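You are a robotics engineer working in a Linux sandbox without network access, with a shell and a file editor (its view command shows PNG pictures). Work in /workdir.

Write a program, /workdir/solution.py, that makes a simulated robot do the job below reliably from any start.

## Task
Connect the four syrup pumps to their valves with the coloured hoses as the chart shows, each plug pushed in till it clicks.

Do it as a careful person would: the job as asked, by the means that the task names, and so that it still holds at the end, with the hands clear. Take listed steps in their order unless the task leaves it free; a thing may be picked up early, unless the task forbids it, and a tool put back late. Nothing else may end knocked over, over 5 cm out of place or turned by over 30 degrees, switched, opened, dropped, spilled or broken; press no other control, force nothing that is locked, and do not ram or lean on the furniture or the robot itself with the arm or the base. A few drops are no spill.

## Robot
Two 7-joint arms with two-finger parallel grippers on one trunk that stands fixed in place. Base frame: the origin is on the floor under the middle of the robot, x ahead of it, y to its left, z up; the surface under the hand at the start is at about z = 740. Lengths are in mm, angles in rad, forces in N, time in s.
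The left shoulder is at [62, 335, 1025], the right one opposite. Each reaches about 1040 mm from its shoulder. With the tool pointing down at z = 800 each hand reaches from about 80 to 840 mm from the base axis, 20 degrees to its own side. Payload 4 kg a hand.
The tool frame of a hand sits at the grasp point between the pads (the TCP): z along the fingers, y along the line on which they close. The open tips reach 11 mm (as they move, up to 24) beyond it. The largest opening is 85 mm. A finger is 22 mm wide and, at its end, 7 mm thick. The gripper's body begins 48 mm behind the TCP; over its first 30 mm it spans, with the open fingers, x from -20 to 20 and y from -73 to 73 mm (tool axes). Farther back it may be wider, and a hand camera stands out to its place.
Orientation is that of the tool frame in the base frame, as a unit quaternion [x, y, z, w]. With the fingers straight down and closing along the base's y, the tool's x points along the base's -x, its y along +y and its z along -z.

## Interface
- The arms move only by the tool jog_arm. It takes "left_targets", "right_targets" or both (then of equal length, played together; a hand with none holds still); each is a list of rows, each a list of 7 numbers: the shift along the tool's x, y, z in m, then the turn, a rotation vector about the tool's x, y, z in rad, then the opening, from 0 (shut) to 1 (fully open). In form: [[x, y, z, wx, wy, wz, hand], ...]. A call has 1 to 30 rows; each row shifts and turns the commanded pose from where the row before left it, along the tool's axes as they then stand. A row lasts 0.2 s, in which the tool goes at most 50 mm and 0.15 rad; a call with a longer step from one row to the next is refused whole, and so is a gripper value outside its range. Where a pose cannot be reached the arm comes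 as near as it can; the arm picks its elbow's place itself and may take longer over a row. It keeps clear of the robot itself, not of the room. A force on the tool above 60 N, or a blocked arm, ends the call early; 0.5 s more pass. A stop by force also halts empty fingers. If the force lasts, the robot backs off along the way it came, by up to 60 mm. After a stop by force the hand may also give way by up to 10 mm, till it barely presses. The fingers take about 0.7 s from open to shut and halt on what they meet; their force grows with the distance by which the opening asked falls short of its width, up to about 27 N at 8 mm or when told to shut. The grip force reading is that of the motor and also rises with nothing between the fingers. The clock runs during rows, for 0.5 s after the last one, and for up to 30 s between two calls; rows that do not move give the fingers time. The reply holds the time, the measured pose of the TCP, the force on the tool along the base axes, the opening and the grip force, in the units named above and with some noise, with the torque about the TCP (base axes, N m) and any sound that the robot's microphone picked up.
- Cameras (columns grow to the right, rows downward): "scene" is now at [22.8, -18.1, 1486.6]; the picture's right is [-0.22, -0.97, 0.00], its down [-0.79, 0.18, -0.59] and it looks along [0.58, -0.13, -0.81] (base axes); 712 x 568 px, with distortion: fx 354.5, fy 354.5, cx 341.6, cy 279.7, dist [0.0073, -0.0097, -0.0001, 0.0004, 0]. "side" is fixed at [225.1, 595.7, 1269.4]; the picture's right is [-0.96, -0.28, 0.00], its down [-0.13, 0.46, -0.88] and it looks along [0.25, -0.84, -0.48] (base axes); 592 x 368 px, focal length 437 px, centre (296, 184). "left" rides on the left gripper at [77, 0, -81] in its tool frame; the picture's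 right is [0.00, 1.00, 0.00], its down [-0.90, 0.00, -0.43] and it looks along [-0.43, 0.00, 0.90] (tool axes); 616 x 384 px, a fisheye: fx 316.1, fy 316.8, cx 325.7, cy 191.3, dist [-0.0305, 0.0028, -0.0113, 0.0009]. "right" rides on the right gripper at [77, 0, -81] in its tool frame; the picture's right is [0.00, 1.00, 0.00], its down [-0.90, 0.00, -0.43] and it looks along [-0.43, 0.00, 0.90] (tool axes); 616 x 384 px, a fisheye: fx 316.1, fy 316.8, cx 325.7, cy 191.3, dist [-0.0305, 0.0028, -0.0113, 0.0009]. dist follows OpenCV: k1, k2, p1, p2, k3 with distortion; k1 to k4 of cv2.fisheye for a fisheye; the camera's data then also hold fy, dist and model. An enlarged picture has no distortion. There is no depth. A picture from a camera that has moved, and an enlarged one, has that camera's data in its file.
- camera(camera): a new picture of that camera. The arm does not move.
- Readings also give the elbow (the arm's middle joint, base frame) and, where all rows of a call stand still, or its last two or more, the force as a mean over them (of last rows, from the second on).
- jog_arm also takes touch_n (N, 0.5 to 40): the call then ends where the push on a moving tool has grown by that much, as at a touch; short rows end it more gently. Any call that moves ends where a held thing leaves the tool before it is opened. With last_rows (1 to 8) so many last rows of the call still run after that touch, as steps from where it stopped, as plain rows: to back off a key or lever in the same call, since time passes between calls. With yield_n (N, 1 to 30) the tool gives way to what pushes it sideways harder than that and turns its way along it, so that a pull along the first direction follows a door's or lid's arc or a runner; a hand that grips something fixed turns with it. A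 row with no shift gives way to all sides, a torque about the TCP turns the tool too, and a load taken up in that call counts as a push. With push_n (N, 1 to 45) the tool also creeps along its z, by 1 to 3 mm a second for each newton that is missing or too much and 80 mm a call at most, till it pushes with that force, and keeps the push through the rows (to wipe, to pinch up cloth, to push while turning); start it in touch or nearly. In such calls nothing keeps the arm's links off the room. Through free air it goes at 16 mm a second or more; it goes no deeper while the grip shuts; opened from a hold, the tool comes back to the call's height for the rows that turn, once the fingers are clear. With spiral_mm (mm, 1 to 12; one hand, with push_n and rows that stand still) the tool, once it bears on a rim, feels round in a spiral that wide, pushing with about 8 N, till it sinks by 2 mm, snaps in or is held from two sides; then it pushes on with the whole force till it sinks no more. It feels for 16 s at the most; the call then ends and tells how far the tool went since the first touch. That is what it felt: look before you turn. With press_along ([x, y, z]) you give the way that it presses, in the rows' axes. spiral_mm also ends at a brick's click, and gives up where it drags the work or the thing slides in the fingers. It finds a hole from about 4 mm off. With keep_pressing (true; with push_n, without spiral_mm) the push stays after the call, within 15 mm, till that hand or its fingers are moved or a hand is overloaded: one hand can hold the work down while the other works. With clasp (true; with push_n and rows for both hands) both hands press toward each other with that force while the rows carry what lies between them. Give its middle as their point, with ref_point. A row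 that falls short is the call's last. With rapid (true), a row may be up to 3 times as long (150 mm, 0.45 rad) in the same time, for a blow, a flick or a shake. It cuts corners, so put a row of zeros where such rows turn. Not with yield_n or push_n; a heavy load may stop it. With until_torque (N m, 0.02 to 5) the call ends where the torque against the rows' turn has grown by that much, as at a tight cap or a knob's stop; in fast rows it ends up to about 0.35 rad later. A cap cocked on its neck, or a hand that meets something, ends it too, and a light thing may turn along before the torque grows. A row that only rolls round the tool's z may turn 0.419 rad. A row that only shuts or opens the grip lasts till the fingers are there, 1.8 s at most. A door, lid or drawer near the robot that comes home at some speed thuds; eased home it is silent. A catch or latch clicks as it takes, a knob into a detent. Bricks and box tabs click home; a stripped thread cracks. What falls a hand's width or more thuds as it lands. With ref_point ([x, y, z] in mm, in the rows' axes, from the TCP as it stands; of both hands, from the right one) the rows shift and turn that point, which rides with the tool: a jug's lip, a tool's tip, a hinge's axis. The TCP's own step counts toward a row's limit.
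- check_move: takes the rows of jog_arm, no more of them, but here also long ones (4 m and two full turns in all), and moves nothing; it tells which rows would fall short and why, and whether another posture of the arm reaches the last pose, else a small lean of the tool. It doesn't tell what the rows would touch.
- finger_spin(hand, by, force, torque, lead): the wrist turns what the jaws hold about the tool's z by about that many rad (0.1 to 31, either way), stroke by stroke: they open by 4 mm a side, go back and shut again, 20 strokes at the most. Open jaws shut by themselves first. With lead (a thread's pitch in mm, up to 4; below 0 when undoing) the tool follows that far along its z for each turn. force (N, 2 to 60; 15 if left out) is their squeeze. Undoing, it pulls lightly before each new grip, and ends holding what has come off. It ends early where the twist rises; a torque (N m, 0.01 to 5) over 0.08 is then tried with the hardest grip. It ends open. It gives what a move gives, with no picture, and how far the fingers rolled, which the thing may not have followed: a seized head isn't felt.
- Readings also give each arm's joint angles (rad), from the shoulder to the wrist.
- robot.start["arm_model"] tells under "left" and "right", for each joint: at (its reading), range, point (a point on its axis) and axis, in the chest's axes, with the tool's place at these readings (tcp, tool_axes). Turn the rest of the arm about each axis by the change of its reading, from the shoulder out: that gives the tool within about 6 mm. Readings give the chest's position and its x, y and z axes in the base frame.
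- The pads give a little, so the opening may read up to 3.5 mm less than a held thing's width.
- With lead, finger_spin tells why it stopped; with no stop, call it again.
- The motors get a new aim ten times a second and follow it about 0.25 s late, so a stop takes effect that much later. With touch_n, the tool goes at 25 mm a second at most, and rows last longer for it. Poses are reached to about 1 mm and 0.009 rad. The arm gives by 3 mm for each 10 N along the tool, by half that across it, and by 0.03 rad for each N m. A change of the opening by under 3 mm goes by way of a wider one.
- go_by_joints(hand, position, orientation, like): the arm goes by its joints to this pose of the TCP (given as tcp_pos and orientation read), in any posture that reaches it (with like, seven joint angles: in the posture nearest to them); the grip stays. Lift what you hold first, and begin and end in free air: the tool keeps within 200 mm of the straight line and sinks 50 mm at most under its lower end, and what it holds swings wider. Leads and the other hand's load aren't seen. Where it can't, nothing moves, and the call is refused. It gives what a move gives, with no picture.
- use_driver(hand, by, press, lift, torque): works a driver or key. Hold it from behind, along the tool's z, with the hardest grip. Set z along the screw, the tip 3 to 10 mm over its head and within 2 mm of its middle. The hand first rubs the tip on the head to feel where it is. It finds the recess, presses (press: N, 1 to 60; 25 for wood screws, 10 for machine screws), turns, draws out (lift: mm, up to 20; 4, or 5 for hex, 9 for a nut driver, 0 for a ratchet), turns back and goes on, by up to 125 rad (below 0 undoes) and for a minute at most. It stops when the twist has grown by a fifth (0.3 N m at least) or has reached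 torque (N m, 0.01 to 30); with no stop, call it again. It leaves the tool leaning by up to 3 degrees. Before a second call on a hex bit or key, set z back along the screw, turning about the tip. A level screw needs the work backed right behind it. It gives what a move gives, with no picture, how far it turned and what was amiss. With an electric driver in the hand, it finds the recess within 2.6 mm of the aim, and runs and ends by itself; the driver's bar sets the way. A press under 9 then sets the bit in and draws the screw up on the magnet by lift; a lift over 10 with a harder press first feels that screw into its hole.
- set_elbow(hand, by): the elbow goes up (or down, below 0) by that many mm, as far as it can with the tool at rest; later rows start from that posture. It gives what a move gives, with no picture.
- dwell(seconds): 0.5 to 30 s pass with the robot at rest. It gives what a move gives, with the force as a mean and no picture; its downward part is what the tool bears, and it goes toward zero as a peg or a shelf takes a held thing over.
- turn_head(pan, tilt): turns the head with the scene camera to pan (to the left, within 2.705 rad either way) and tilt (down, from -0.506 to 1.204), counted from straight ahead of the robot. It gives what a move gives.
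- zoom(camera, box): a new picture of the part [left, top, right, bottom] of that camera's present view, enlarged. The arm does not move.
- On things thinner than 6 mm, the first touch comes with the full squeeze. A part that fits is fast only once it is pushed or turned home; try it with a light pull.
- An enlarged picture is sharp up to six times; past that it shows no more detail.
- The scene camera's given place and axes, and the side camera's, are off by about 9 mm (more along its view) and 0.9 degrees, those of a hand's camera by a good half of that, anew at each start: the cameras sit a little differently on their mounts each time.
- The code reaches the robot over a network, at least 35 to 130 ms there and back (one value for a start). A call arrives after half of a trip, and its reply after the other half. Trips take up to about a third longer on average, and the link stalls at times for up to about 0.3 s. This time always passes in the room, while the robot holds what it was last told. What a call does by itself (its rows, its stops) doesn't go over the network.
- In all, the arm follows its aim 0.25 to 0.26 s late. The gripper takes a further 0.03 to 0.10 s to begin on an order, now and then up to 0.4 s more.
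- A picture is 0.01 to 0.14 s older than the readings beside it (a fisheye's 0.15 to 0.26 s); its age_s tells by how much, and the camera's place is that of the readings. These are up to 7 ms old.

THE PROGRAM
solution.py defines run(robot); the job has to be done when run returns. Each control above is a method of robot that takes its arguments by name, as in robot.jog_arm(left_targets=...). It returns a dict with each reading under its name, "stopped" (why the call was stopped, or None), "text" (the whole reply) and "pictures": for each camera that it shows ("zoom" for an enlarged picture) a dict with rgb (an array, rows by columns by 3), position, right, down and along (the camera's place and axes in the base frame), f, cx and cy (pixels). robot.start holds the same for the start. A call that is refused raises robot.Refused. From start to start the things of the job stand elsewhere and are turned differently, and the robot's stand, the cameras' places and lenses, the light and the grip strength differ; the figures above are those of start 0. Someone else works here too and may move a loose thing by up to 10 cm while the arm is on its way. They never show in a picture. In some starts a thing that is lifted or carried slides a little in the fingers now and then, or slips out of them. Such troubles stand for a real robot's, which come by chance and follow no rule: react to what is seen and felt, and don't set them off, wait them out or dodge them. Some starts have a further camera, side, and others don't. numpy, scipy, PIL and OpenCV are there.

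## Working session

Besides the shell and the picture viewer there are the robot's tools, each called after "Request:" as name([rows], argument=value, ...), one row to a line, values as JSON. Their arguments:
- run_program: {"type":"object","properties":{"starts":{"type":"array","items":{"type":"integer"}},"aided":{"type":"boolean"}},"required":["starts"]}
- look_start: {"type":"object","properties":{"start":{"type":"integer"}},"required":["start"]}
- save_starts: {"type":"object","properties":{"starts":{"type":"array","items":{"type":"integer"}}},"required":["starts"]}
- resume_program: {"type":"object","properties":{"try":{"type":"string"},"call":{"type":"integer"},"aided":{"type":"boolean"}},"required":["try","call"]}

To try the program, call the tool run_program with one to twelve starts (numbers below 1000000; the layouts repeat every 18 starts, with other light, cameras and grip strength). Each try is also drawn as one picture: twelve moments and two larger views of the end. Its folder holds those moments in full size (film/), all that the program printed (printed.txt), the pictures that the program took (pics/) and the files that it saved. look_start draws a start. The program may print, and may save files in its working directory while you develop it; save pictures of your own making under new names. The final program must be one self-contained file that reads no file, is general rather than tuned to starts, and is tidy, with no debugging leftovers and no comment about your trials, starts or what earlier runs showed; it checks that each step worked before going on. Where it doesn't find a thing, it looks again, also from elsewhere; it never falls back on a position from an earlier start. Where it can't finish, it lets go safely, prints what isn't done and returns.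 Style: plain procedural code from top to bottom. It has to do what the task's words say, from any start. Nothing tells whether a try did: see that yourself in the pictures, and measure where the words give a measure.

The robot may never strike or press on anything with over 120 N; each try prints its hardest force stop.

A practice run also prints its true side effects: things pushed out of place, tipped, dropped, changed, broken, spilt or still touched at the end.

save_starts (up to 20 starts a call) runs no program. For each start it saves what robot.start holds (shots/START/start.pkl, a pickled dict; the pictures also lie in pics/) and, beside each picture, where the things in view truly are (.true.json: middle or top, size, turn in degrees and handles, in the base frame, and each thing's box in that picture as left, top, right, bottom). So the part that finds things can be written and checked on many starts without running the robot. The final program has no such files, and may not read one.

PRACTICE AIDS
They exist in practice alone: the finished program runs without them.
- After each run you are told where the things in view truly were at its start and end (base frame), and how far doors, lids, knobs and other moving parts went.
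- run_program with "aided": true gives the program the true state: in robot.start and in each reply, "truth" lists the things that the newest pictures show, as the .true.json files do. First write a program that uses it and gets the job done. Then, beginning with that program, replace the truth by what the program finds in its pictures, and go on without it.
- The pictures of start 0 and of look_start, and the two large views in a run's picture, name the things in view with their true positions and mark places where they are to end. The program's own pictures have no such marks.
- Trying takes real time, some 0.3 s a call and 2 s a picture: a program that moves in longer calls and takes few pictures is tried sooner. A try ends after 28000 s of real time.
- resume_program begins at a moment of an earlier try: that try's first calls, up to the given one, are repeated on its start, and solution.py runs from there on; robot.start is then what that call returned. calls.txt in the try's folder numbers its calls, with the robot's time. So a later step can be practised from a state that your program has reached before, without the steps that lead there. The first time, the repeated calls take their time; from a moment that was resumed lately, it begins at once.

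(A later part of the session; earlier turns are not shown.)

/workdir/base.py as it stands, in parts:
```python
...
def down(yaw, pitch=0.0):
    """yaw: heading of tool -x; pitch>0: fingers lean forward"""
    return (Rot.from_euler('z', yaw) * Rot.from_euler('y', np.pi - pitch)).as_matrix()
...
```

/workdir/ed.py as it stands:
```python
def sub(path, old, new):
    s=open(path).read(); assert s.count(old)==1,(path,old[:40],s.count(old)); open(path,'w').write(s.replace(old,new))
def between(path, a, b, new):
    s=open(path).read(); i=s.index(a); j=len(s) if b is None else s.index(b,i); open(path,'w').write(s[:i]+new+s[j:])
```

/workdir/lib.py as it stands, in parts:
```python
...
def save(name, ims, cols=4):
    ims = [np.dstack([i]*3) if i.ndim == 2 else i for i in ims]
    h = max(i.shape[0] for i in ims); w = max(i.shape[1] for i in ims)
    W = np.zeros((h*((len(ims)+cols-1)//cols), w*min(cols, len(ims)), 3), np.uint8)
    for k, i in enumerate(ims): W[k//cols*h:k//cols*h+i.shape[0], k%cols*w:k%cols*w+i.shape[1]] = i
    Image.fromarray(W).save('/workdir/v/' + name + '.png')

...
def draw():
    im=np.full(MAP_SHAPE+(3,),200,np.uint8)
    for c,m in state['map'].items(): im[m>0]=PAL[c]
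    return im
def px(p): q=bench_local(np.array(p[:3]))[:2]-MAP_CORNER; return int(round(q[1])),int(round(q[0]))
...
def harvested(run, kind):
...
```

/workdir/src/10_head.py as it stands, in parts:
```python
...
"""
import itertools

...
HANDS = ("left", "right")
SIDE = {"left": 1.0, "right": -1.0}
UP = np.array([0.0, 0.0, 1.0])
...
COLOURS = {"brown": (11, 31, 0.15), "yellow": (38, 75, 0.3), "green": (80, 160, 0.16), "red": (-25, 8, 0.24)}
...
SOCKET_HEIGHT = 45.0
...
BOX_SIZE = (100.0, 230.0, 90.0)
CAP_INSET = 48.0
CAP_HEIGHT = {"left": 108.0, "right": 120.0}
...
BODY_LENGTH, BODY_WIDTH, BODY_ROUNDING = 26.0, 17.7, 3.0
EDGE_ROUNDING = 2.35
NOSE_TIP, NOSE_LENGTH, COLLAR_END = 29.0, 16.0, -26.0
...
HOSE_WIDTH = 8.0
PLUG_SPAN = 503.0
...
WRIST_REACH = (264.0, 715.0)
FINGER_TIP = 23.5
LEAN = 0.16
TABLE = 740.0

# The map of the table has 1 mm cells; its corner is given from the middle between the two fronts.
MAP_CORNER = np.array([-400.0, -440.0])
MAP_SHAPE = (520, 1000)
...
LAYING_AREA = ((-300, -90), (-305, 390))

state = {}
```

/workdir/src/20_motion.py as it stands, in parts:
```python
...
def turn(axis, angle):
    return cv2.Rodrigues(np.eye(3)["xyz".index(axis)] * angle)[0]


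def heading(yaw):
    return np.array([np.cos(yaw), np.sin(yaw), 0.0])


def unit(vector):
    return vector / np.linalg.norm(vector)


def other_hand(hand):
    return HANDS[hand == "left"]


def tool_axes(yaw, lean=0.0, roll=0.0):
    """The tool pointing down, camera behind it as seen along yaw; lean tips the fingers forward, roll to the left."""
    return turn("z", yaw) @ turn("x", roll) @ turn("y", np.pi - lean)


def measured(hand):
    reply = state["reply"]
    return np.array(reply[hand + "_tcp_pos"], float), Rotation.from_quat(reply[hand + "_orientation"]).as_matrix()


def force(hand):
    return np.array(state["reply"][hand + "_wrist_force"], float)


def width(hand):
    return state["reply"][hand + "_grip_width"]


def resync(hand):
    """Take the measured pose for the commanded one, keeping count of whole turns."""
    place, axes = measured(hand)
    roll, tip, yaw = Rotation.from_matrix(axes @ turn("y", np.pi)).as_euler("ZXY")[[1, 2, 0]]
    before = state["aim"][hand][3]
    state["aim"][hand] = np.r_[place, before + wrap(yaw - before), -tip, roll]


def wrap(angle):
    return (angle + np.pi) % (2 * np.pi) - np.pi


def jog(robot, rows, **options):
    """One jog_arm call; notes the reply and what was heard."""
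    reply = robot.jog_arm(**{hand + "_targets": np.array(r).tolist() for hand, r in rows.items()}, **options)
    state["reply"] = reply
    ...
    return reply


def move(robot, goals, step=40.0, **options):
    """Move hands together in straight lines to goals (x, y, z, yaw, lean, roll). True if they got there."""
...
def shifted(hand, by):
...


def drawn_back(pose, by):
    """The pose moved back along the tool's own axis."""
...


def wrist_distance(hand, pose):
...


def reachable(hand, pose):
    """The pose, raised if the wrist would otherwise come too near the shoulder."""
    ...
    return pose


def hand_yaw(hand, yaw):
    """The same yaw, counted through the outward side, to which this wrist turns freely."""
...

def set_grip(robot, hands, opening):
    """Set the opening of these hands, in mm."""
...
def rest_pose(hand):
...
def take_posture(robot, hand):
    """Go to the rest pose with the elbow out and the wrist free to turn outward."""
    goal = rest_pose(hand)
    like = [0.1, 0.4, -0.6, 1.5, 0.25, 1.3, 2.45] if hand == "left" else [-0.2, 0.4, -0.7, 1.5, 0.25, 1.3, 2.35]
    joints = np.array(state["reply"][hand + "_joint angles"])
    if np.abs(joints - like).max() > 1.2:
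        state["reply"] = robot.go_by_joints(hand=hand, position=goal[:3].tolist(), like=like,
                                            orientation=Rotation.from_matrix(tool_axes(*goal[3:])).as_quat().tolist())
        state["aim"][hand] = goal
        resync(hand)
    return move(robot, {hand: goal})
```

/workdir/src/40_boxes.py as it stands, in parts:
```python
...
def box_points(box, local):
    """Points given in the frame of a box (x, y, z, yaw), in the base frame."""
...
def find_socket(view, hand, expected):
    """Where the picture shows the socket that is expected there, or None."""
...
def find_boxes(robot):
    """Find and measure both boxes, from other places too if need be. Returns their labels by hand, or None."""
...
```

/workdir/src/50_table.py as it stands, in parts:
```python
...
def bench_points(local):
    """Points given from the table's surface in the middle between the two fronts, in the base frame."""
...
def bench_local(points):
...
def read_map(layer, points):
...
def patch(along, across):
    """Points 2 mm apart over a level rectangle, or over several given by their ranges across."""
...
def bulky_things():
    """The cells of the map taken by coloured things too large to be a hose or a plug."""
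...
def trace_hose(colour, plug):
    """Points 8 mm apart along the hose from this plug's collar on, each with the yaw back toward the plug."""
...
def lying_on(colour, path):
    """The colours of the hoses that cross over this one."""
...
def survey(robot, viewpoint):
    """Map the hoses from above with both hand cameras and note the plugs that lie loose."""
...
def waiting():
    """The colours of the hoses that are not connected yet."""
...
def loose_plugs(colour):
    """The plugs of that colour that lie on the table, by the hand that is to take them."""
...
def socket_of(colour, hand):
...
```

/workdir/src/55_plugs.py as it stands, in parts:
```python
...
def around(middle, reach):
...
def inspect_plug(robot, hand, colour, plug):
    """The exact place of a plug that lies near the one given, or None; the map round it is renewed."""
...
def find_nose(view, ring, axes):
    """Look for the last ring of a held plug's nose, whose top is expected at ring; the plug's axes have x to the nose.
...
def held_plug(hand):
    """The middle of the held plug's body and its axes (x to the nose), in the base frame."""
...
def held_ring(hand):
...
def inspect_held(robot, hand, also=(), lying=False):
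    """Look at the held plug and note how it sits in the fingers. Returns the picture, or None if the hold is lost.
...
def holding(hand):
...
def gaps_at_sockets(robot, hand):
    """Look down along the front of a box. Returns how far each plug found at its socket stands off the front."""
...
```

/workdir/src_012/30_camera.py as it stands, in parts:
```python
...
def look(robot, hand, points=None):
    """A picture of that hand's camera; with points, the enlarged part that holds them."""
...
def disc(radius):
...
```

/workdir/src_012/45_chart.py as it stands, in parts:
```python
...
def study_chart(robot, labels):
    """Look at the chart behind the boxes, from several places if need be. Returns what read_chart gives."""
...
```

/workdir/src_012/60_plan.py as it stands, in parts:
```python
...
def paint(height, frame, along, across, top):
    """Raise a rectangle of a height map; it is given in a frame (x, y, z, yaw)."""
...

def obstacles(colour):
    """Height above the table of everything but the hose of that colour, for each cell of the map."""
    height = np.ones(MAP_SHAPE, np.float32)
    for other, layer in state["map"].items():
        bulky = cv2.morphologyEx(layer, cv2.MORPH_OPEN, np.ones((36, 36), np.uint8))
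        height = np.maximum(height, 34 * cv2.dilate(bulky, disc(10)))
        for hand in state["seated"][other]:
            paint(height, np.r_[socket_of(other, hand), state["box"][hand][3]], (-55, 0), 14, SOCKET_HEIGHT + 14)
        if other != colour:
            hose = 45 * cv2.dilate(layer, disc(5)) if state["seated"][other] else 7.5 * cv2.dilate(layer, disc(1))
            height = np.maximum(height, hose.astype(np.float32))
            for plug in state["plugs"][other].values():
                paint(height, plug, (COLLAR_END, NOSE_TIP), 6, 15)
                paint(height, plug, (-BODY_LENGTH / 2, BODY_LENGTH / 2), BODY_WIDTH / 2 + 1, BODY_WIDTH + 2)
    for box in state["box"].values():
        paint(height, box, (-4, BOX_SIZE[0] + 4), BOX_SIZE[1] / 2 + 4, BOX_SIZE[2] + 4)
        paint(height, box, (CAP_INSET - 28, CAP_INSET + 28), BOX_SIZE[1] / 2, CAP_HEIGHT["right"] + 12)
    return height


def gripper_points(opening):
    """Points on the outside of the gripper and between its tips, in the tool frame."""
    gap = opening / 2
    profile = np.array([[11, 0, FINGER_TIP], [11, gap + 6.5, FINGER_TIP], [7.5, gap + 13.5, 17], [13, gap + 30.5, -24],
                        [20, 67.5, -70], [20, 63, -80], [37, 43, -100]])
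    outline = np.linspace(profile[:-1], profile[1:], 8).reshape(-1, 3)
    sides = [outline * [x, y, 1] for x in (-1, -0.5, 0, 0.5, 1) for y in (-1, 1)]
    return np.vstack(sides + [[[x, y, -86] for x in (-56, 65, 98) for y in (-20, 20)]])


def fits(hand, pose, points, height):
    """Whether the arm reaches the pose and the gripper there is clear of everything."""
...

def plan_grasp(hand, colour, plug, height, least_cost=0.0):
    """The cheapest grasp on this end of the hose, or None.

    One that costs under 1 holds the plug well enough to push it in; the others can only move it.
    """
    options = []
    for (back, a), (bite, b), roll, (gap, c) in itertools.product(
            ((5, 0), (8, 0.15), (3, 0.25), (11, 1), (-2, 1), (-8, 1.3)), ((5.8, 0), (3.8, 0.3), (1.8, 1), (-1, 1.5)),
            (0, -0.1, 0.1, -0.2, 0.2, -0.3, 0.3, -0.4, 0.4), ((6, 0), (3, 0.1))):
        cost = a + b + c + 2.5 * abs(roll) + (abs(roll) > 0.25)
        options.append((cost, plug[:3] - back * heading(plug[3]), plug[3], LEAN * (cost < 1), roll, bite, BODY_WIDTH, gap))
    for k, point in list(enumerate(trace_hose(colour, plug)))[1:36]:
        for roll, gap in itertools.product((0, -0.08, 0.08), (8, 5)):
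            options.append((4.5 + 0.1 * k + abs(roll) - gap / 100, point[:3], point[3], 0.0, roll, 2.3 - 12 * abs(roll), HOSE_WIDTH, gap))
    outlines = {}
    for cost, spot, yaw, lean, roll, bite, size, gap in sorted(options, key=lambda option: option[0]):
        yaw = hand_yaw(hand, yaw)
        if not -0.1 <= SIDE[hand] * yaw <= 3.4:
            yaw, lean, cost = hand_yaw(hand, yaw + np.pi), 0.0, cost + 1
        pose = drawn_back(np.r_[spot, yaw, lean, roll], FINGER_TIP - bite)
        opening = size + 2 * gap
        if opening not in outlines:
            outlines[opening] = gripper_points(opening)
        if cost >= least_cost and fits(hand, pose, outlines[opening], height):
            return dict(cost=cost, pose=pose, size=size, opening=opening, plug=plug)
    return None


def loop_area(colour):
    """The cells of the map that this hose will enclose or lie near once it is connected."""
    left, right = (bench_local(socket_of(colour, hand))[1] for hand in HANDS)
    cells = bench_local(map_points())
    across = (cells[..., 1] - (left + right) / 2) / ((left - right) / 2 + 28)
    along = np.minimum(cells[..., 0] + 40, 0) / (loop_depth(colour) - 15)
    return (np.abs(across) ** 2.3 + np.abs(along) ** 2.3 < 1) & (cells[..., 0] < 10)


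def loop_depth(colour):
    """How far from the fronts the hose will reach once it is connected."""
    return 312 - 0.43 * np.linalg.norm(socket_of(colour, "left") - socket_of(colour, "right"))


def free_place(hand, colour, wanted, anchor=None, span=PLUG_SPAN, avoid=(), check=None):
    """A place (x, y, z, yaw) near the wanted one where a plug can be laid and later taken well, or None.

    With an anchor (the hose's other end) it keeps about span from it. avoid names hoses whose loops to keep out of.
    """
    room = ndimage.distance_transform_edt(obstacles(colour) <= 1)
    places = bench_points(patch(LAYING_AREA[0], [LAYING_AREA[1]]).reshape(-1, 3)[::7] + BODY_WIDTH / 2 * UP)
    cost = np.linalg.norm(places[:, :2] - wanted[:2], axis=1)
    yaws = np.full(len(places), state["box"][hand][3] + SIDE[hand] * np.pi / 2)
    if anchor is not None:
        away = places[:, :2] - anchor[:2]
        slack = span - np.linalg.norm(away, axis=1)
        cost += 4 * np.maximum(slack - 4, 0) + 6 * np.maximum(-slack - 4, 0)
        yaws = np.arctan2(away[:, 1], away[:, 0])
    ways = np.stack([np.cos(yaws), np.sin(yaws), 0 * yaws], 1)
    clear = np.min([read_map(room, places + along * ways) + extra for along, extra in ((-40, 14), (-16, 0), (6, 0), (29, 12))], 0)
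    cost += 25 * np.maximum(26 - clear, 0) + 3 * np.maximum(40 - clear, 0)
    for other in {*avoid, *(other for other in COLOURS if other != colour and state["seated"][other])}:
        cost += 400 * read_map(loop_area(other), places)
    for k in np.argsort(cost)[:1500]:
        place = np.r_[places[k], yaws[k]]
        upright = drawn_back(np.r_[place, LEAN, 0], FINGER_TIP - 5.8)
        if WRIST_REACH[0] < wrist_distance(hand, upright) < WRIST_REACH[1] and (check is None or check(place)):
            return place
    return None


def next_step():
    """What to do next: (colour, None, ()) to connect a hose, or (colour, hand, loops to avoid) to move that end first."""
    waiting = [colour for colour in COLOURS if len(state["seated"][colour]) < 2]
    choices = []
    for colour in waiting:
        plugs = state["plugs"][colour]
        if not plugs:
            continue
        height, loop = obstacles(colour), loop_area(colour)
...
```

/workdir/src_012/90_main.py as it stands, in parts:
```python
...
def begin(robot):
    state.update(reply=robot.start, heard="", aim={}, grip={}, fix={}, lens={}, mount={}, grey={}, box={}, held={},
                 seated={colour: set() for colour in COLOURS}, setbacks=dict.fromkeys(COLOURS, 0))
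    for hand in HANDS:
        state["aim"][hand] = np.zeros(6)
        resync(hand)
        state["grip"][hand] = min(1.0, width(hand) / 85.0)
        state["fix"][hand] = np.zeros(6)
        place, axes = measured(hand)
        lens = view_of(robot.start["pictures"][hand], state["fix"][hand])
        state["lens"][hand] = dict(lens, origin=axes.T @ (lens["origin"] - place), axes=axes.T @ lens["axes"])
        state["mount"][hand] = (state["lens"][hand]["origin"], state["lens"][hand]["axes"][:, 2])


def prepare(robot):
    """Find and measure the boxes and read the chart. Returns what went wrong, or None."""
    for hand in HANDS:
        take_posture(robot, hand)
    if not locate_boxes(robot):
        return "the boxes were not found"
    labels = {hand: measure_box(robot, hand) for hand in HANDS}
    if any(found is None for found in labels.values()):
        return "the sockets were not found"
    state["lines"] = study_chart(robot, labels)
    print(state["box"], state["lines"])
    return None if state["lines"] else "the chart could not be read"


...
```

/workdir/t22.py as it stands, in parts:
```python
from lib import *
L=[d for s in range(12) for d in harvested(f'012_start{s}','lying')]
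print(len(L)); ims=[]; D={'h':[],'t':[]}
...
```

```bash
cd /workdir; cat >> lib.py <<'E'
import builtins
P = builtins.print
def print(*a): pass
E
python3 - <<'E'
from ed import *
sub('src/10_head.py','EDGE_ROUNDING = 2.35','EDGE_ROUNDING = 2.58')
between('src/60_plan.py','def obstacles','def gripper_points','''def loop_depth(colour):
    """How far from the fronts the hose will reach once it is connected."""
    return 312 - 0.43 * np.linalg.norm(socket_of(colour, "left") - socket_of(colour, "right"))


def loop_height(colour, margin):
    """A height map of what this hose encloses once it is connected, widened by margin."""
    left, right = (bench_local(socket_of(colour, hand))[1] for hand in HANDS)
    ahead, aside = np.indices(MAP_SHAPE) + MAP_CORNER[:, None, None]
    across = (aside - (left + right) / 2) / ((left - right) / 2 + margin)
    along = np.minimum(ahead + 50, 0) / (loop_depth(colour) - 70 + margin)
    height = SOCKET_HEIGHT * (np.abs(across) ** 2.3 + np.abs(along) ** 2.3 < 1) * (ahead < 0).astype(np.float32)
    for hand in HANDS:
        paint(height, np.r_[socket_of(colour, hand), state["box"][hand][3]], (-55, 0), 14, SOCKET_HEIGHT + 14)
    return height


def lying_height(colour):
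    """A height map of a hose that lies on the table."""
    height = 7.5 * cv2.dilate(state["map"][colour], disc(1)).astype(np.float32)
    for plug in state["plugs"][colour].values():
        paint(height, plug, (COLLAR_END, NOSE_TIP), 6, 15)
        paint(height, plug, (-BODY_LENGTH / 2, BODY_LENGTH / 2), BODY_WIDTH / 2 + 1, BODY_WIDTH + 2)
    return height


def standing_height():
    """A height map of the boxes, the connected hoses with what they enclose, and whatever else is large."""
    height = np.maximum(1, 34 * cv2.dilate(bulky_things(), disc(10))).astype(np.float32)
    for colour in state["connected"]:
        height = np.max([height, loop_height(colour, -12), SOCKET_HEIGHT * cv2.dilate(state["map"][colour], disc(5))], 0)
    for box in state["box"].values():
        paint(height, box, (-4, BOX_SIZE[0] + 4), BOX_SIZE[1] / 2 + 4, BOX_SIZE[2] + 4)
        paint(height, box, (CAP_INSET - 28, CAP_INSET + 28), BOX_SIZE[1] / 2, CAP_HEIGHT["right"] + 12)
    return height


def obstacles(colour):
    """A height map of everything but the hose of that colour."""
    return np.max([standing_height()] + [lying_height(other) for other in waiting() if other != colour], 0)


''')
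between('src/60_plan.py','def plan_grasp',None,'''def first_fit(hand, plug, height, options):
    """The cheapest grasp that fits, or None.

    Each option gives cost, spot, yaw, lean, roll, how far the tips pass the spot, the width held and the gap to each finger.
    """
    outlines = {opening: gripper_points(opening) for opening in {size + 2 * gap for *_, size, gap in options}}
    for _, spot, yaw, lean, roll, bite, size, gap in sorted(options, key=lambda option: option[0]):
        pose = drawn_back(np.r_[spot, hand_yaw(hand, yaw), lean, roll], FINGER_TIP - bite)
        if -0.1 <= SIDE[hand] * pose[3] <= 3.4 and fits(hand, pose, outlines[size + 2 * gap], height):
            return dict(pose=pose, size=size, opening=size + 2 * gap, plug=plug)
    return None


def firm_grasp(hand, plug, height):
    """A grasp that holds the plug well enough to push it in, or None. The plug must not rest on anything."""
    under = np.vstack([patch((COLLAR_END, NOSE_TIP), [(-5, 5)]), patch((-BODY_LENGTH / 2, BODY_LENGTH / 2), [(-10, 10)])])
    if read_map(height, box_points(plug, under)).max() > 1:
        return None
    return first_fit(hand, plug, height, [
        (a + b + c + 2.5 * abs(roll), plug[:3] - back * heading(plug[3]), plug[3], LEAN, roll, bite, BODY_WIDTH, gap)
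        for (back, a), (bite, b), roll, (gap, c) in itertools.product(
            ((5, 0), (8, 0.15), (3, 0.25)), ((5.8, 0), (3.8, 0.3)), (0, -0.1, 0.1, -0.2, 0.2), ((6, 0), (3, 0.1)))])


def body_grasp(hand, plug, height):
    """A grasp on the plug's body that is good enough to move it, or None."""
    return first_fit(hand, plug, height, [
        (a + b + c + 3 * abs(roll) + flip, plug[:3] - back * heading(plug[3]), plug[3] + flip, 0.0, roll, bite, BODY_WIDTH, gap)
        for (back, a), (bite, b), roll, (gap, c), flip in itertools.product(
            ((3, 0), (8, 0.3), (11, 0.8), (-2, 0.3), (-8, 0.8)), ((5.8, 0), (3.8, 0.3), (1.8, 0.8), (-1, 1.5)),
            (0, -0.1, 0.1, -0.2, 0.2, -0.3, 0.3, -0.4, 0.4), ((6, 0), (3, 0.1)), (0, np.pi))])


def hose_grasp(hand, colour, plug, height):
    """A grasp on the hose, as near to the plug as can be, or None."""
    return first_fit(hand, plug, height, [
        (0.1 * k + abs(roll) - gap / 100 + flip, point[:3], point[3] + flip, 0.0, roll, 2.3 - 12 * abs(roll), HOSE_WIDTH, gap)
        for k, point in enumerate(trace_hose(colour, plug)[1:36])
        for roll, gap, flip in itertools.product((0, -0.08, 0.08), (8, 5), (0, np.pi))])


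def free_place(hand, colour, wanted, anchor=None, before=(), check=lambda place: True):
    """A place (x, y, z, yaw) near the wanted one where a plug can be laid and later taken well, or None.

    With an anchor, the hose's other plug, the hose stays stretched out. before names hoses that will be connected first.
    """
    room = ndimage.distance_transform_edt(obstacles(colour) <= 1)
    places = bench_points(patch(LAYING_AREA[0], [LAYING_AREA[1]])[::7] + BODY_WIDTH / 2 * UP)
    cost = np.linalg.norm(places[:, :2] - wanted[:2], axis=1)
    yaws = np.full(len(places), state["box"][hand][3] + SIDE[hand] * np.pi / 2)
    if anchor is not None:
        away = places[:, :2] - anchor[:2]
        slack = PLUG_SPAN - np.linalg.norm(away, axis=1)
        cost += 4 * np.maximum(slack - 4, 0) + 6 * np.maximum(-slack - 4, 0)
        yaws = np.arctan2(away[:, 1], away[:, 0])
    ways = np.stack([np.cos(yaws), np.sin(yaws), 0 * yaws], 1)
    clear = np.min([read_map(room, places + along * ways) + extra for along, extra in ((-50, 14), (-16, 0), (6, 0), (29, 12))], 0)
    cost += 25 * np.maximum(26 - clear, 0) + 3 * np.maximum(40 - clear, 0)
    for other in COLOURS.keys() - {colour}:
        cost += (300 if other in (*before, *state["connected"]) else 25) * (read_map(loop_height(other, 55), places) > 0)
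    for k in np.argsort(cost)[:2000]:
        place = np.r_[places[k], yaws[k]]
        upright = drawn_back(np.r_[place, LEAN, 0], FINGER_TIP - 5.8)
        if WRIST_REACH[0] + 10 < wrist_distance(hand, upright) < WRIST_REACH[1] - 10 and check(place):
            return place
    return None


def carried(pose, plug, place):
    """The tool pose that takes a plug, held from pose, to another place."""
    spin = wrap(place[3] - plug[3])
    return np.r_[place[:3] + turn("z", spin) @ (pose[:3] - plug[:3]), pose[3] + spin, pose[4:]]


def shifted_grasp(grasp, place):
    """The tool pose that brings the plug to that place; one held by its hose is not turned."""
    return carried(grasp["pose"], grasp["plug"], place if grasp["size"] == BODY_WIDTH else np.r_[place[:3], grasp["plug"][3]])


def plan_shift(hand, colour, before=(), far=False):
    """A grasp on one end of a hose and a better place for its plug, with a clear way between; or None.

    With far, the hose is drawn out along its length, which brings its other end along.
    """
    plugs, height = state["plugs"][colour], obstacles(colour)
    plug = plugs[hand]
    wanted, anchor = (bench_points([-250, SIDE[hand] * 340, 0]), None) if far else (plug, plugs.get(other_hand(hand)))
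    grasps = [body_grasp(hand, plug, height), hose_grasp(hand, colour, plug, height)]
    for grasp in filter(None, grasps[::-1] if state["setbacks"][colour] % 4 == 3 else grasps):
        points = gripper_points(grasp["opening"])

        def check(place):
            goal = shifted_grasp(grasp, place)
            way = np.linspace(goal, drawn_back(grasp["pose"], 4), 9)[:-1] + np.r_[SHIFT_LIFT * UP, 0, 0, 0]
            return (np.linalg.norm(place[:2] - plug[:2]) > 20 and -0.1 < SIDE[hand] * goal[3] < 4.2
                    and all(fits(hand, pose, points, height) for pose in (goal + np.r_[UP, 0, 0, 0], *way)))

        place = free_place(hand, colour, wanted, anchor, before, check)
        if place is not None:
            return grasp, place
    return None


def stretched(colour):
    """Whether both plugs of the hose are in sight and far enough apart for two hands."""
    plugs = state["plugs"][colour]
    return len(plugs) == 2 and np.linalg.norm(plugs["left"][:2] - plugs["right"][:2]) > 260


def ranked_orders():
    """The orders in which to connect the hoses, best first, each with the ends to move first and the hoses ahead of each."""
    colours = [colour for colour in waiting() if state["plugs"][colour]]
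    ends = [(colour, hand) for colour in colours for hand in state["plugs"][colour]]
    standing = standing_height()
    shapes = {(colour, done): np.maximum(standing, loop_height(colour, 12) if done else lying_height(colour))
              for colour in colours for done in (False, True)}
    stuck, blocked, above, ahead = {}, {}, {}, {}
    for colour, hand in ends:
        plug = state["plugs"][colour][hand]
        stuck[colour, hand] = firm_grasp(hand, plug, standing) is None
        blocked[colour, hand] = {key for key, height in shapes.items() if key[0] != colour and firm_grasp(hand, plug, height) is None}
        above[colour] = above.get(colour, set()) | lying_on(colour, trace_hose(colour, plug))
        ahead[colour] = ahead.get(colour, 0) + bench_local(plug[:3])[0]
    ranked = []
    for order in filter(None, itertools.permutations(colours)):
        cost, moves = 0.0, []
        for turn_number, colour in enumerate(order):
            before, after = order[:turn_number], order[turn_number + 1:]
            cost += 1.5 * len(above[colour] & set(after)) + 0.2 * sum(ahead[other] > ahead[colour] for other in after)
            cost += len(after) * (0.3 * state["setbacks"][colour] + 3 * (not stretched(colour)))
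            for hand in state["plugs"][colour]:
                needed = stuck[colour, hand] or any((other, other in before) in blocked[colour, hand] for other in order)
                cost += needed
                if needed and (not before or stuck[colour, hand] or (order[0], True) in blocked[colour, hand]):
                    moves.append((colour, hand, before))
        ranked.append((cost, order, moves))
    return [(order, moves) for _, order, moves in sorted(ranked, key=lambda entry: entry[0])]


def next_step():
    """What to do next: (colour, None) to connect a hose, (colour, what plan_shift takes) to move an end first, or None."""
    tried = set()
    for order, moves in ranked_orders():
        first = order[0]
        if first in tried:
            continue
        tried.add(first)
        print("choices", order, [move[:2] for move in moves])
        own = [hand for colour, hand, _ in moves if colour == first]
        steps = [(colour, dict(hand=hand, before=before)) for colour, hand, before in moves
                 if colour == first or state["setbacks"][colour] < 4]
        if not stretched(first):
            steps = [(first, dict(hand=hand, far=True)) for hand in state["plugs"][first]]
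        elif len(own) == 1 and state["setbacks"][first]:
            steps.append((first, dict(hand=other_hand(own[0]), far=True)))
        for colour, shift in steps:
            if plan_shift(colour=colour, **shift):
                return colour, shift
        if stretched(first) and not own:
            return first, None
        state["setbacks"][first] += 1
    return None
''')
sub('src/10_head.py','LEAN = 0.16\n','LEAN = 0.16\nSHIFT_LIFT = 24.0\n')
E
cat > src/70_handle.py <<'E'


# ---------------------------------------------------------------- handling

def hover(robot, colour, hands):
    """Look at these plugs of a hose from close above and note their exact places. False if one is not there."""
    plugs = state["plugs"][colour]
    for _ in range(3):
        yaws = {hand: SIDE[hand] * np.clip(SIDE[hand] * hand_yaw(hand, plugs[hand][3]), 0, 3.3) for hand in hands}
        move(robot, {hand: reachable(hand, [*plugs[hand][:2], TABLE + 160, yaws[hand], LEAN, 0]) if hand in hands else rest_pose(hand)
                     for hand in HANDS})
        seen = {hand: inspect_plug(robot, hand, colour, plugs[hand]) for hand in hands}
        if any(plug is None for plug in seen.values()):
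            print("! hover lost")
            return False
        still = all(np.linalg.norm(seen[hand][:2] - plugs[hand][:2]) < 15 for hand in hands)
        plugs.update(seen)
        if still:
            return True
        print("! hover moved")
    return False


def take(robot, hand, grasp, colour=None):
    """Go down on a planned grasp and shut the fingers. True if they hold what they should.

    With its colour given, a lying plug gets a last look on the way down.
    """
    pose, plug = grasp["pose"], grasp["plug"]
    state["grip"][hand] = grasp["opening"] / 85
    move(robot, {hand: reachable(hand, drawn_back(pose, 135))})
    if not move(robot, {hand: drawn_back(pose, 55)}, step=25):
        print("! no way down")
        return False
    if colour:
        seen = inspect_plug(robot, hand, colour, plug)
        if seen is None or np.linalg.norm(seen[:2] - plug[:2]) > (7 if grasp["size"] == BODY_WIDTH else 4) or abs(wrap(seen[3] - plug[3])) > 0.25:
            print("! not there", seen, plug)
            return False
        pose, plug = carried(pose, plug, seen), seen
    move(robot, {hand: drawn_back(pose, 26)}, step=15)
    move(robot, {hand: pose}, step=3, touch_n=4)
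    short = (pose[:3] - measured(hand)[0]) @ tool_axes(*pose[3:])[:, 2]
    print("take", hand, colour or "hose", round(short, 1), pose)
    if short > 4.5:
        return False
    set_grip(robot, [hand], 0)
    place, axes = measured(hand)
    state["held"][hand] = dict(middle=axes.T @ (plug[:3] - place) * [1, 0, 1], lean=pose[4])
    grasp.update(pose=state["aim"][hand].copy(), plug=plug)
    return abs(width(hand) - grasp["size"]) < 4


def let_go(robot, hands):
    """Open the fingers a little, draw them out and go up."""
    for hand in hands:
        if state["held"].pop(hand, None):
            state["grip"][hand] = (max(width(hand), HOSE_WIDTH) + 10) / 85
    jog(robot, {hand: [[0] * 6 + [state["grip"][hand]]] * 3 for hand in hands})
    low = [hand for hand in hands if state["aim"][hand][2] < TABLE + 150]
    if low:
        move(robot, {hand: drawn_back(state["aim"][hand], 30) for hand in low}, step=10)
        move(robot, {hand: reachable(hand, drawn_back(state["aim"][hand], TABLE + 190 - state["aim"][hand][2])) for hand in low})


def set_down(robot, goals):
    """Lower what the hands hold to these poses, gently, and let go."""
    move(robot, {hand: goal + np.r_[SHIFT_LIFT * UP, 0, 0, 0] for hand, goal in goals.items()}, step=15)
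    for hand, goal in goals.items():
        move(robot, {hand: goal + np.r_[UP, 0, 0, 0]}, step=3, touch_n=3)
    let_go(robot, list(goals))


def shift_end(robot, colour, hand, **how):
    """Move one end of a hose to a place where its plug can be taken well."""
    plan = hover(robot, colour, [hand]) and plan_shift(hand, colour, **how)
    if not plan:
        return
    grasp, place = plan
    print("shift", hand, colour, grasp["plug"], place, how)
    by_body = grasp["size"] == BODY_WIDTH
    if take(robot, hand, grasp, colour if by_body else None) and move(robot, {hand: drawn_back(state["aim"][hand], SHIFT_LIFT)}, step=10):
        set_down(robot, {hand: shifted_grasp(grasp, place)})
    else:
        let_go(robot, [hand])


def pose_for_plug(hand, middle, yaw):
    """The tool pose that has the held plug level, its body's middle there and its nose toward yaw."""
    held = state["held"][hand]
    return np.r_[middle - tool_axes(yaw, held["lean"]) @ held["middle"], yaw, held["lean"], 0.0]


def pose_at_socket(hand, colour, gap, above=0.0):
    """The tool pose that has the held plug's nose that far before its socket."""
    yaw = state["box"][hand][3]
    return pose_for_plug(hand, socket_of(colour, hand) - (gap + NOSE_TIP) * heading(yaw) + above * UP, yaw)


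def carry(robot, goals, step=25.0):
    """Move the hands that hold the plugs; False if they were stopped or one has lost its plug."""
    move(robot, {hand: reachable(hand, goal) for hand, goal in goals.items()}, step=step)
    return not state["reply"]["stopped"] and all(holding(hand) for hand in goals)


def bring_over(robot, colour):
    """Lift the hose by both plugs, draw it out from under the connected ones and bend it to its sockets."""
    if not carry(robot, {hand: drawn_back(state["aim"][hand], 35) for hand in HANDS}, 12):
        return False
    places = np.array([bench_local(state["aim"][hand][:3]) for hand in HANDS])
    depth = max([100] + [loop_depth(other) + 25 for other in state["connected"]])
    places[:, 0] = np.maximum(places[:, 0] + min(0, -depth - places[:, 0].max()), -depth - 60)
    places[:, 2] = 150
    return (carry(robot, {hand: np.r_[bench_points(place), state["aim"][hand][3], LEAN, 0] for hand, place in zip(HANDS, places)})
            and carry(robot, {hand: pose_at_socket(hand, colour, 35, 80) for hand in HANDS})
            and carry(robot, {hand: pose_at_socket(hand, colour, 16) for hand in HANDS}, 15))


def lay_down(robot, colour):
    """Put the hose back on the table, stretched out, with the hands that still hold it."""
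    hands = [hand for hand in state["held"] if width(hand) > HOSE_WIDTH / 2]
    print("! lay down", hands)
    for hand in HANDS:
        if hand not in hands:
            let_go(robot, [hand])
            move(robot, {hand: rest_pose(hand)})
    goals, place = {}, None
    for hand in hands:
        wanted = np.r_[bench_points([-230, SIDE[hand] * 260, BODY_WIDTH / 2]), SIDE[hand] * np.pi / 2]
        place = free_place(hand, colour, wanted, place)
        place = wanted if place is None else place
        goals[hand] = pose_for_plug(hand, place[:3], hand_yaw(hand, place[3]))
    if not hands:
        return
    carry(robot, {hand: shifted(hand, max(0, TABLE + 150 - state["aim"][hand][2]) * UP - 20 * heading(state["box"][hand][3]))
                  for hand in hands})
    if len(hands) == 1:
        # From high up the free end hangs over the table, and the hose is paid out from there.
        hand = hands[0]
        carry(robot, {hand: np.r_[bench_points([bench_local(place[:3])[0], SIDE[hand] * 30, 350]), goals[hand][3:]]}, 20)
    carry(robot, {hand: goal + np.r_[90 * UP, 0, 0, 0] for hand, goal in goals.items()}, 20)
    set_down(robot, goals)


# ---------------------------------------------------------------- plugging in

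def line_up(robot, hand, colour, trim):
    """Bring the nose, level but for trim, just before its socket by a picture that shows both. False if the hold is lost."""
    socket, aside = socket_of(colour, hand), heading(state["box"][hand][3] + np.pi / 2)
    way = pose_at_socket(hand, colour, 16) - state["aim"][hand]
    if np.linalg.norm(way[:3]) > 3 or np.abs(way[3:]).max() > 0.03:
        move(robot, {hand: pose_at_socket(hand, colour, 16)}, step=6)
    view = inspect_held(robot, hand, [socket + 12 * UP, socket - 12 * UP])
    if view is None:
        return False
    seen = find_socket(view, hand, socket)
    across = 0.0 if seen is None else (seen - socket) @ aside - state["held"][hand]["aside"]
    print("line up", hand, None if seen is None else seen - socket, round(across, 1))
    goal = pose_at_socket(hand, colour, 5) + np.r_[across * aside, 0, 0, 0]
    move(robot, {hand: pivoted(goal, socket, goal[3:] + [0, trim, 0])}, step=5)
    return holding(hand)


def pivoted(pose, point, angles):
    """The pose turned to these angles about a point that rides with the tool."""
    return np.r_[point + tool_axes(*angles) @ tool_axes(*pose[3:]).T @ (pose[:3] - point), angles]


def nose_tip(hand):
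    middle, axes = held_plug(hand)
    return middle + NOSE_TIP * axes[:, 0]


def nose_depth(hand, colour):
    """How far the held plug's nose is inside its socket."""
    return (nose_tip(hand) - socket_of(colour, hand)) @ heading(state["box"][hand][3])


def slide(robot, hand, colour, depth, step, **options):
    """Move the held plug along its socket's axis till the nose is asked to be that deep."""
    inward = heading(state["box"][hand][3])
    way = depth - nose_depth(hand, colour) - (state["aim"][hand][:3] - measured(hand)[0]) @ inward
    return move(robot, {hand: shifted(hand, way * inward)}, step=step, **options)


def feel_for_socket(robot, hand, colour):
    """With the nose on the rim, feel round for the hole, then set the tool straight again."""
    angles, inward = state["aim"][hand][3:], heading(state["box"][hand][3])
    jog(robot, {hand: [[0] * 7] * 3}, push_n=12, spiral_mm=6, press_along=(measured(hand)[1].T @ inward).tolist())
    resync(hand)
    move(robot, {hand: pivoted(state["aim"][hand], socket_of(colour, hand), angles)})


def press_home(robot, hand, colour):
    """Push on, harder step by step. True if the plug clicked and then withstands a light pull."""
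    for beyond in (5, 9, 13, 17):
        if "snap" in state["heard"]:
            break
        moving = slide(robot, hand, colour, NOSE_LENGTH + beyond, 2, touch_n=24)
        print("push", hand, colour, nose_tip(hand) - socket_of(colour, hand), state["heard"], force(hand))
        if not moving or np.linalg.norm(force(hand)) > 23:
            break
    if "snap" not in state["heard"]:
        return False
    seated = nose_depth(hand, colour) - 1
    slide(robot, hand, colour, seated, 2)
    holds = not slide(robot, hand, colour, seated - 5, 0.5, touch_n=3)
    slide(robot, hand, colour, seated + 0.5, 1)
    print("pull", holds, state["heard"])
    return holds and "pop" not in state["heard"]


def learn_from_miss(robot, hand, colour):
    """Correct the plug's place along the line of sight, which no picture tells, by where its nose now bears.

    A nose that still shows is on the box's front; one that does not is in the socket, so at its height.
    """
    ring = held_ring(hand)
    view = look(robot, hand, around(ring, 20))
    normal = UP if find_nose(view, ring, held_plug(hand)[1]) is None else heading(state["box"][hand][3])
    sight = unit(ring - view["origin"])
    way = np.clip((socket_of(colour, hand) - nose_tip(hand)) @ normal / (sight @ normal), -14, 14)
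    print("! miss", "in" if normal is UP else "on", round(way, 1))
    state["held"][hand]["middle"] += measured(hand)[1].T @ sight * way


def push_in(robot, hand, colour):
    """Push the held plug into its socket. True once it has clicked; if not, it is drawn back out."""
    for trim in (0.0, 0.0, 0.06, -0.06):
        if not line_up(robot, hand, colour, trim):
            break
        state["heard"] = ""
        slide(robot, hand, colour, 9, 2, touch_n=6)
        if nose_depth(hand, colour) < 5:
            feel_for_socket(robot, hand, colour)
        if press_home(robot, hand, colour):
            return True
        learn_from_miss(robot, hand, colour)
        slide(robot, hand, colour, -16, 4)
    return False


def plug_in(robot, colour):
    """Push in both plugs, held before their sockets. If one fails, none is left in: the hose goes back on the table."""
    seated = []
    for hand in HANDS:
        if not all(holding(each) for each in HANDS) or not push_in(robot, hand, colour):
            for each in seated:
                slide(robot, each, colour, -16, 3)
            lay_down(robot, colour)
            return
        seated.append(hand)
    state["heard"] = ""
    let_go(robot, HANDS)
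    state["connected"].add(colour)


def connect(robot, colour):
    """Take a hose by both plugs and plug it in."""
    if not hover(robot, colour, HANDS):
        return
    height = obstacles(colour)
    grasps = {hand: firm_grasp(hand, state["plugs"][colour][hand], height) for hand in HANDS}
    for hand in HANDS:
        if grasps[hand] is None:
            print("! poor", hand)
            shift_end(robot, colour, hand)
            return
    for hand in HANDS:
        if not take(robot, hand, grasps[hand], colour) or inspect_held(robot, hand, lying=True) is None:
            let_go(robot, HANDS)
            if state["setbacks"][colour] % 2:
                shift_end(robot, colour, hand)
            return
    if bring_over(robot, colour):
        plug_in(robot, colour)
    else:
        lay_down(robot, colour)


def redo(robot, colour, gaps):
    """Take a hose that has come loose by the plugs still at their sockets, pull them out and start on it afresh."""
    print("! redo", colour, gaps)
    state["connected"].discard(colour)
    move(robot, {hand: rest_pose(hand) for hand in HANDS})
    for hand, gap in gaps.items():
        yaw = state["box"][hand][3]
        plug = np.r_[socket_of(colour, hand) - (gap + BODY_LENGTH / 2) * heading(yaw), yaw]
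        pose = drawn_back(np.r_[plug[:3] - 5 * heading(yaw), yaw, LEAN, 0], FINGER_TIP - 5.8)
        if not take(robot, hand, dict(pose=pose, plug=plug, size=BODY_WIDTH, opening=BODY_WIDTH + 12)):
            let_go(robot, HANDS)
            state["connected"].add(colour)
            return
    for hand in gaps:
        slide(robot, hand, colour, -16, 3)
    plug_in(robot, colour)


def check_connections(robot):
    """Look at the plugs of the connected hoses and redo one that is not fully in. True if all were in."""
    gaps = {hand: gaps_at_sockets(robot, hand) for hand in HANDS}
    flush = {hand: np.clip(min(gaps[hand].values(), default=0), -2, 1.5) for hand in HANDS}
    print("gaps", {hand: {c: round(float(g), 1) for c, g in gaps[hand].items()} for hand in HANDS})
    for colour in [colour for colour in COLOURS if colour in state["connected"]]:
        found = {hand: gaps[hand][colour] for hand in HANDS if colour in gaps[hand]}
        if len(found) < 2 or any(gap > flush[hand] + 2.3 for hand, gap in found.items()):
            redo(robot, colour, found)
            return False
    state["heard"] = ""
    return True
E
python3 - <<'E'
from ed import *
between('src/90_main.py','    state.update(reply','    for hand in HANDS:','''    state.update(reply=robot.start, heard="", aim={}, grip={}, fix={}, lens={}, mount={}, box={}, held={},
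                 connected=set(), setbacks=dict.fromkeys(COLOURS, 0))
''')
between('src/90_main.py','def prepare',None,'''def do_job(robot):
    """Returns what is not done, or None when all the hoses are connected and checked."""
    for hand in HANDS:
        take_posture(robot, hand)
    labels = find_boxes(robot)
    if labels is None:
        return "the sockets were not found, so no hose is connected"
    state["lines"] = study_chart(robot, labels)
    if state["lines"] is None:
        return "the chart could not be read, so no hose is connected"
    print(state["box"], state["lines"])
    idle = 0
    for _ in range(MOST_STEPS):
        if state["connected"] and (not waiting() or "pop" in state["heard"]) and not check_connections(robot):
            continue
        if not waiting():
            return None
        survey(robot, idle + sum(state["setbacks"].values()))
        step = next_step()
        if step is None:
            idle += 1
            if idle > 5:
                break
            continue
        colour, shift = step
        if shift:
            shift_end(robot, colour, **shift)
        else:
            connect(robot, colour)
        state["setbacks"][colour] += colour in waiting()
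    return "not connected: " + ", ".join(waiting()) if waiting() else "a plug does not seem to be fully in"


def run(robot):
    begin(robot)
    try:
        trouble = do_job(robot)
    except robot.Refused as refusal:
        trouble = f"a move was refused ({refusal}); not connected: " + ", ".join(waiting())
        if state["held"]:
            set_down(robot, {hand: np.r_[state["aim"][hand][:2], TABLE + FINGER_TIP + 3, state["aim"][hand][3:]] for hand in state["held"]})
    move(robot, {hand: rest_pose(hand) for hand in HANDS})
    print("Not done: " + trouble if trouble else "All four hoses are connected.")
''')
sub('src/10_head.py','state = {}','MOST_STEPS = 45\n\nstate = {}')
sub('src/20_motion.py','''        state["reply"] = robot.go_by_joints(hand=hand, position=goal[:3].tolist(), like=like,
                                            orientation=Rotation.from_matrix(tool_axes(*goal[3:])).as_quat().tolist())
        state["aim"][hand] = goal
        resync(hand)
    return move(robot, {hand: goal})''','''        with contextlib.suppress(robot.Refused):
            state["reply"] = robot.go_by_joints(hand=hand, position=goal[:3].tolist(), like=like,
                                                orientation=Rotation.from_matrix(tool_axes(*goal[3:])).as_quat().tolist())
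            state["aim"][hand] = goal
            resync(hand)
    move(robot, {hand: goal})''')
sub('src/10_head.py','import itertools','import contextlib\nimport itertools')
E
cat > t24.py <<'E'
from lib import *
import lib, time
ims=[]
for s in (0,1,2,3,4,5,7,8,9,10,11):
    d=harvested(f'012_start{s}','plan')[0]; state.update(d['state']); state['connected']=set()
    t=time.time(); state['plugs']={c:loose_plugs(c) for c in COLOURS}; t1=time.time()
    order,moves=ranked_orders()[0]; t2=time.time(); st=next_step(); t3=time.time()
    P(s,order,[m[:2] for m in moves],st,'%.1f %.1f %.1f'%(t1-t,t2-t1,t3-t2))
    im=draw()
    for c in COLOURS:
        for h,p in state['plugs'][c].items(): cv2.arrowedLine(im,px(p),px(p[:3]+35*heading(p[3])),(0,0,255) if h=='left' else (255,0,255),2)
    for c,h,b in moves:
        pl=plan_shift(h,c,b)
        if pl: g,p=pl; cv2.circle(im,px(g['pose']),7,(0,0,0),2); cv2.arrowedLine(im,px(g['plug']),px(p),(0,0,0),2)
        else: P('  no plan',c,h)
    for b in state['box'].values(): cv2.line(im,px(box_points(b,[0,-115,0])),px(box_points(b,[0,115,0])),(0,0,0),3)
    im=im[30:430,60:900][::-1,::-1].copy(); cv2.putText(im,f"{s} "+''.join(c[0] for c in order),(5,385),0,1.2,(0,0,0),2)
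    ims.append(cv2.resize(im,None,fx=0.5,fy=0.5,interpolation=cv2.INTER_AREA))
save('s',ims,4)
E
python3 t24.py
```

```text
0 ('yellow', 'red', 'brown', 'green') [] ('yellow', None) 2.6 0.3 0.3
1 ('red', 'yellow', 'brown', 'green') [] ('red', None) 2.4 0.3 0.3
2 ('yellow', 'red', 'green', 'brown') [('yellow', 'left')] ('yellow', {'hand': 'left', 'before': ()}) 2.7 0.6 0.8
3 ('brown', 'yellow', 'red', 'green') [('brown', 'right'), ('yellow', 'left')] ('brown', {'hand': 'right', 'before': ()}) 2.9 0.4 0.8
4 ('yellow', 'red', 'brown', 'green') [('yellow', 'left'), ('yellow', 'right')] ('yellow', {'hand': 'left', 'before': ()}) 2.6 0.7 1.0
5 ('yellow', 'red', 'green', 'brown') [('yellow', 'right'), ('red', 'left')] ('yellow', {'hand': 'right', 'before': ()}) 2.7 0.5 0.9
7 ('red', 'yellow', 'brown', 'green') [('yellow', 'left'), ('yellow', 'right'), ('green', 'right')] ('yellow', {'hand': 'left', 'before': ('red',)}) 2.3 0.9 1.4
8 ('yellow', 'red', 'brown', 'green') [('yellow', 'left')] ('yellow', {'hand': 'left', 'before': ()}) 3.0 0.3 0.5
9 ('brown', 'yellow', 'red', 'green') [('brown', 'right'), ('red', 'right')] ('brown', {'hand': 'right', 'before': ()}) 2.5 0.6 0.9
10 ('yellow', 'red', 'brown', 'green') [('yellow', 'right')] ('yellow', {'hand': 'right', 'before': ()}) 2.6 0.5 0.6
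11 ('red', 'yellow', 'brown', 'green') [('yellow', 'right')] ('yellow', {'hand': 'right', 'before': ('red',)}) 2.7 0.4 0.6
```

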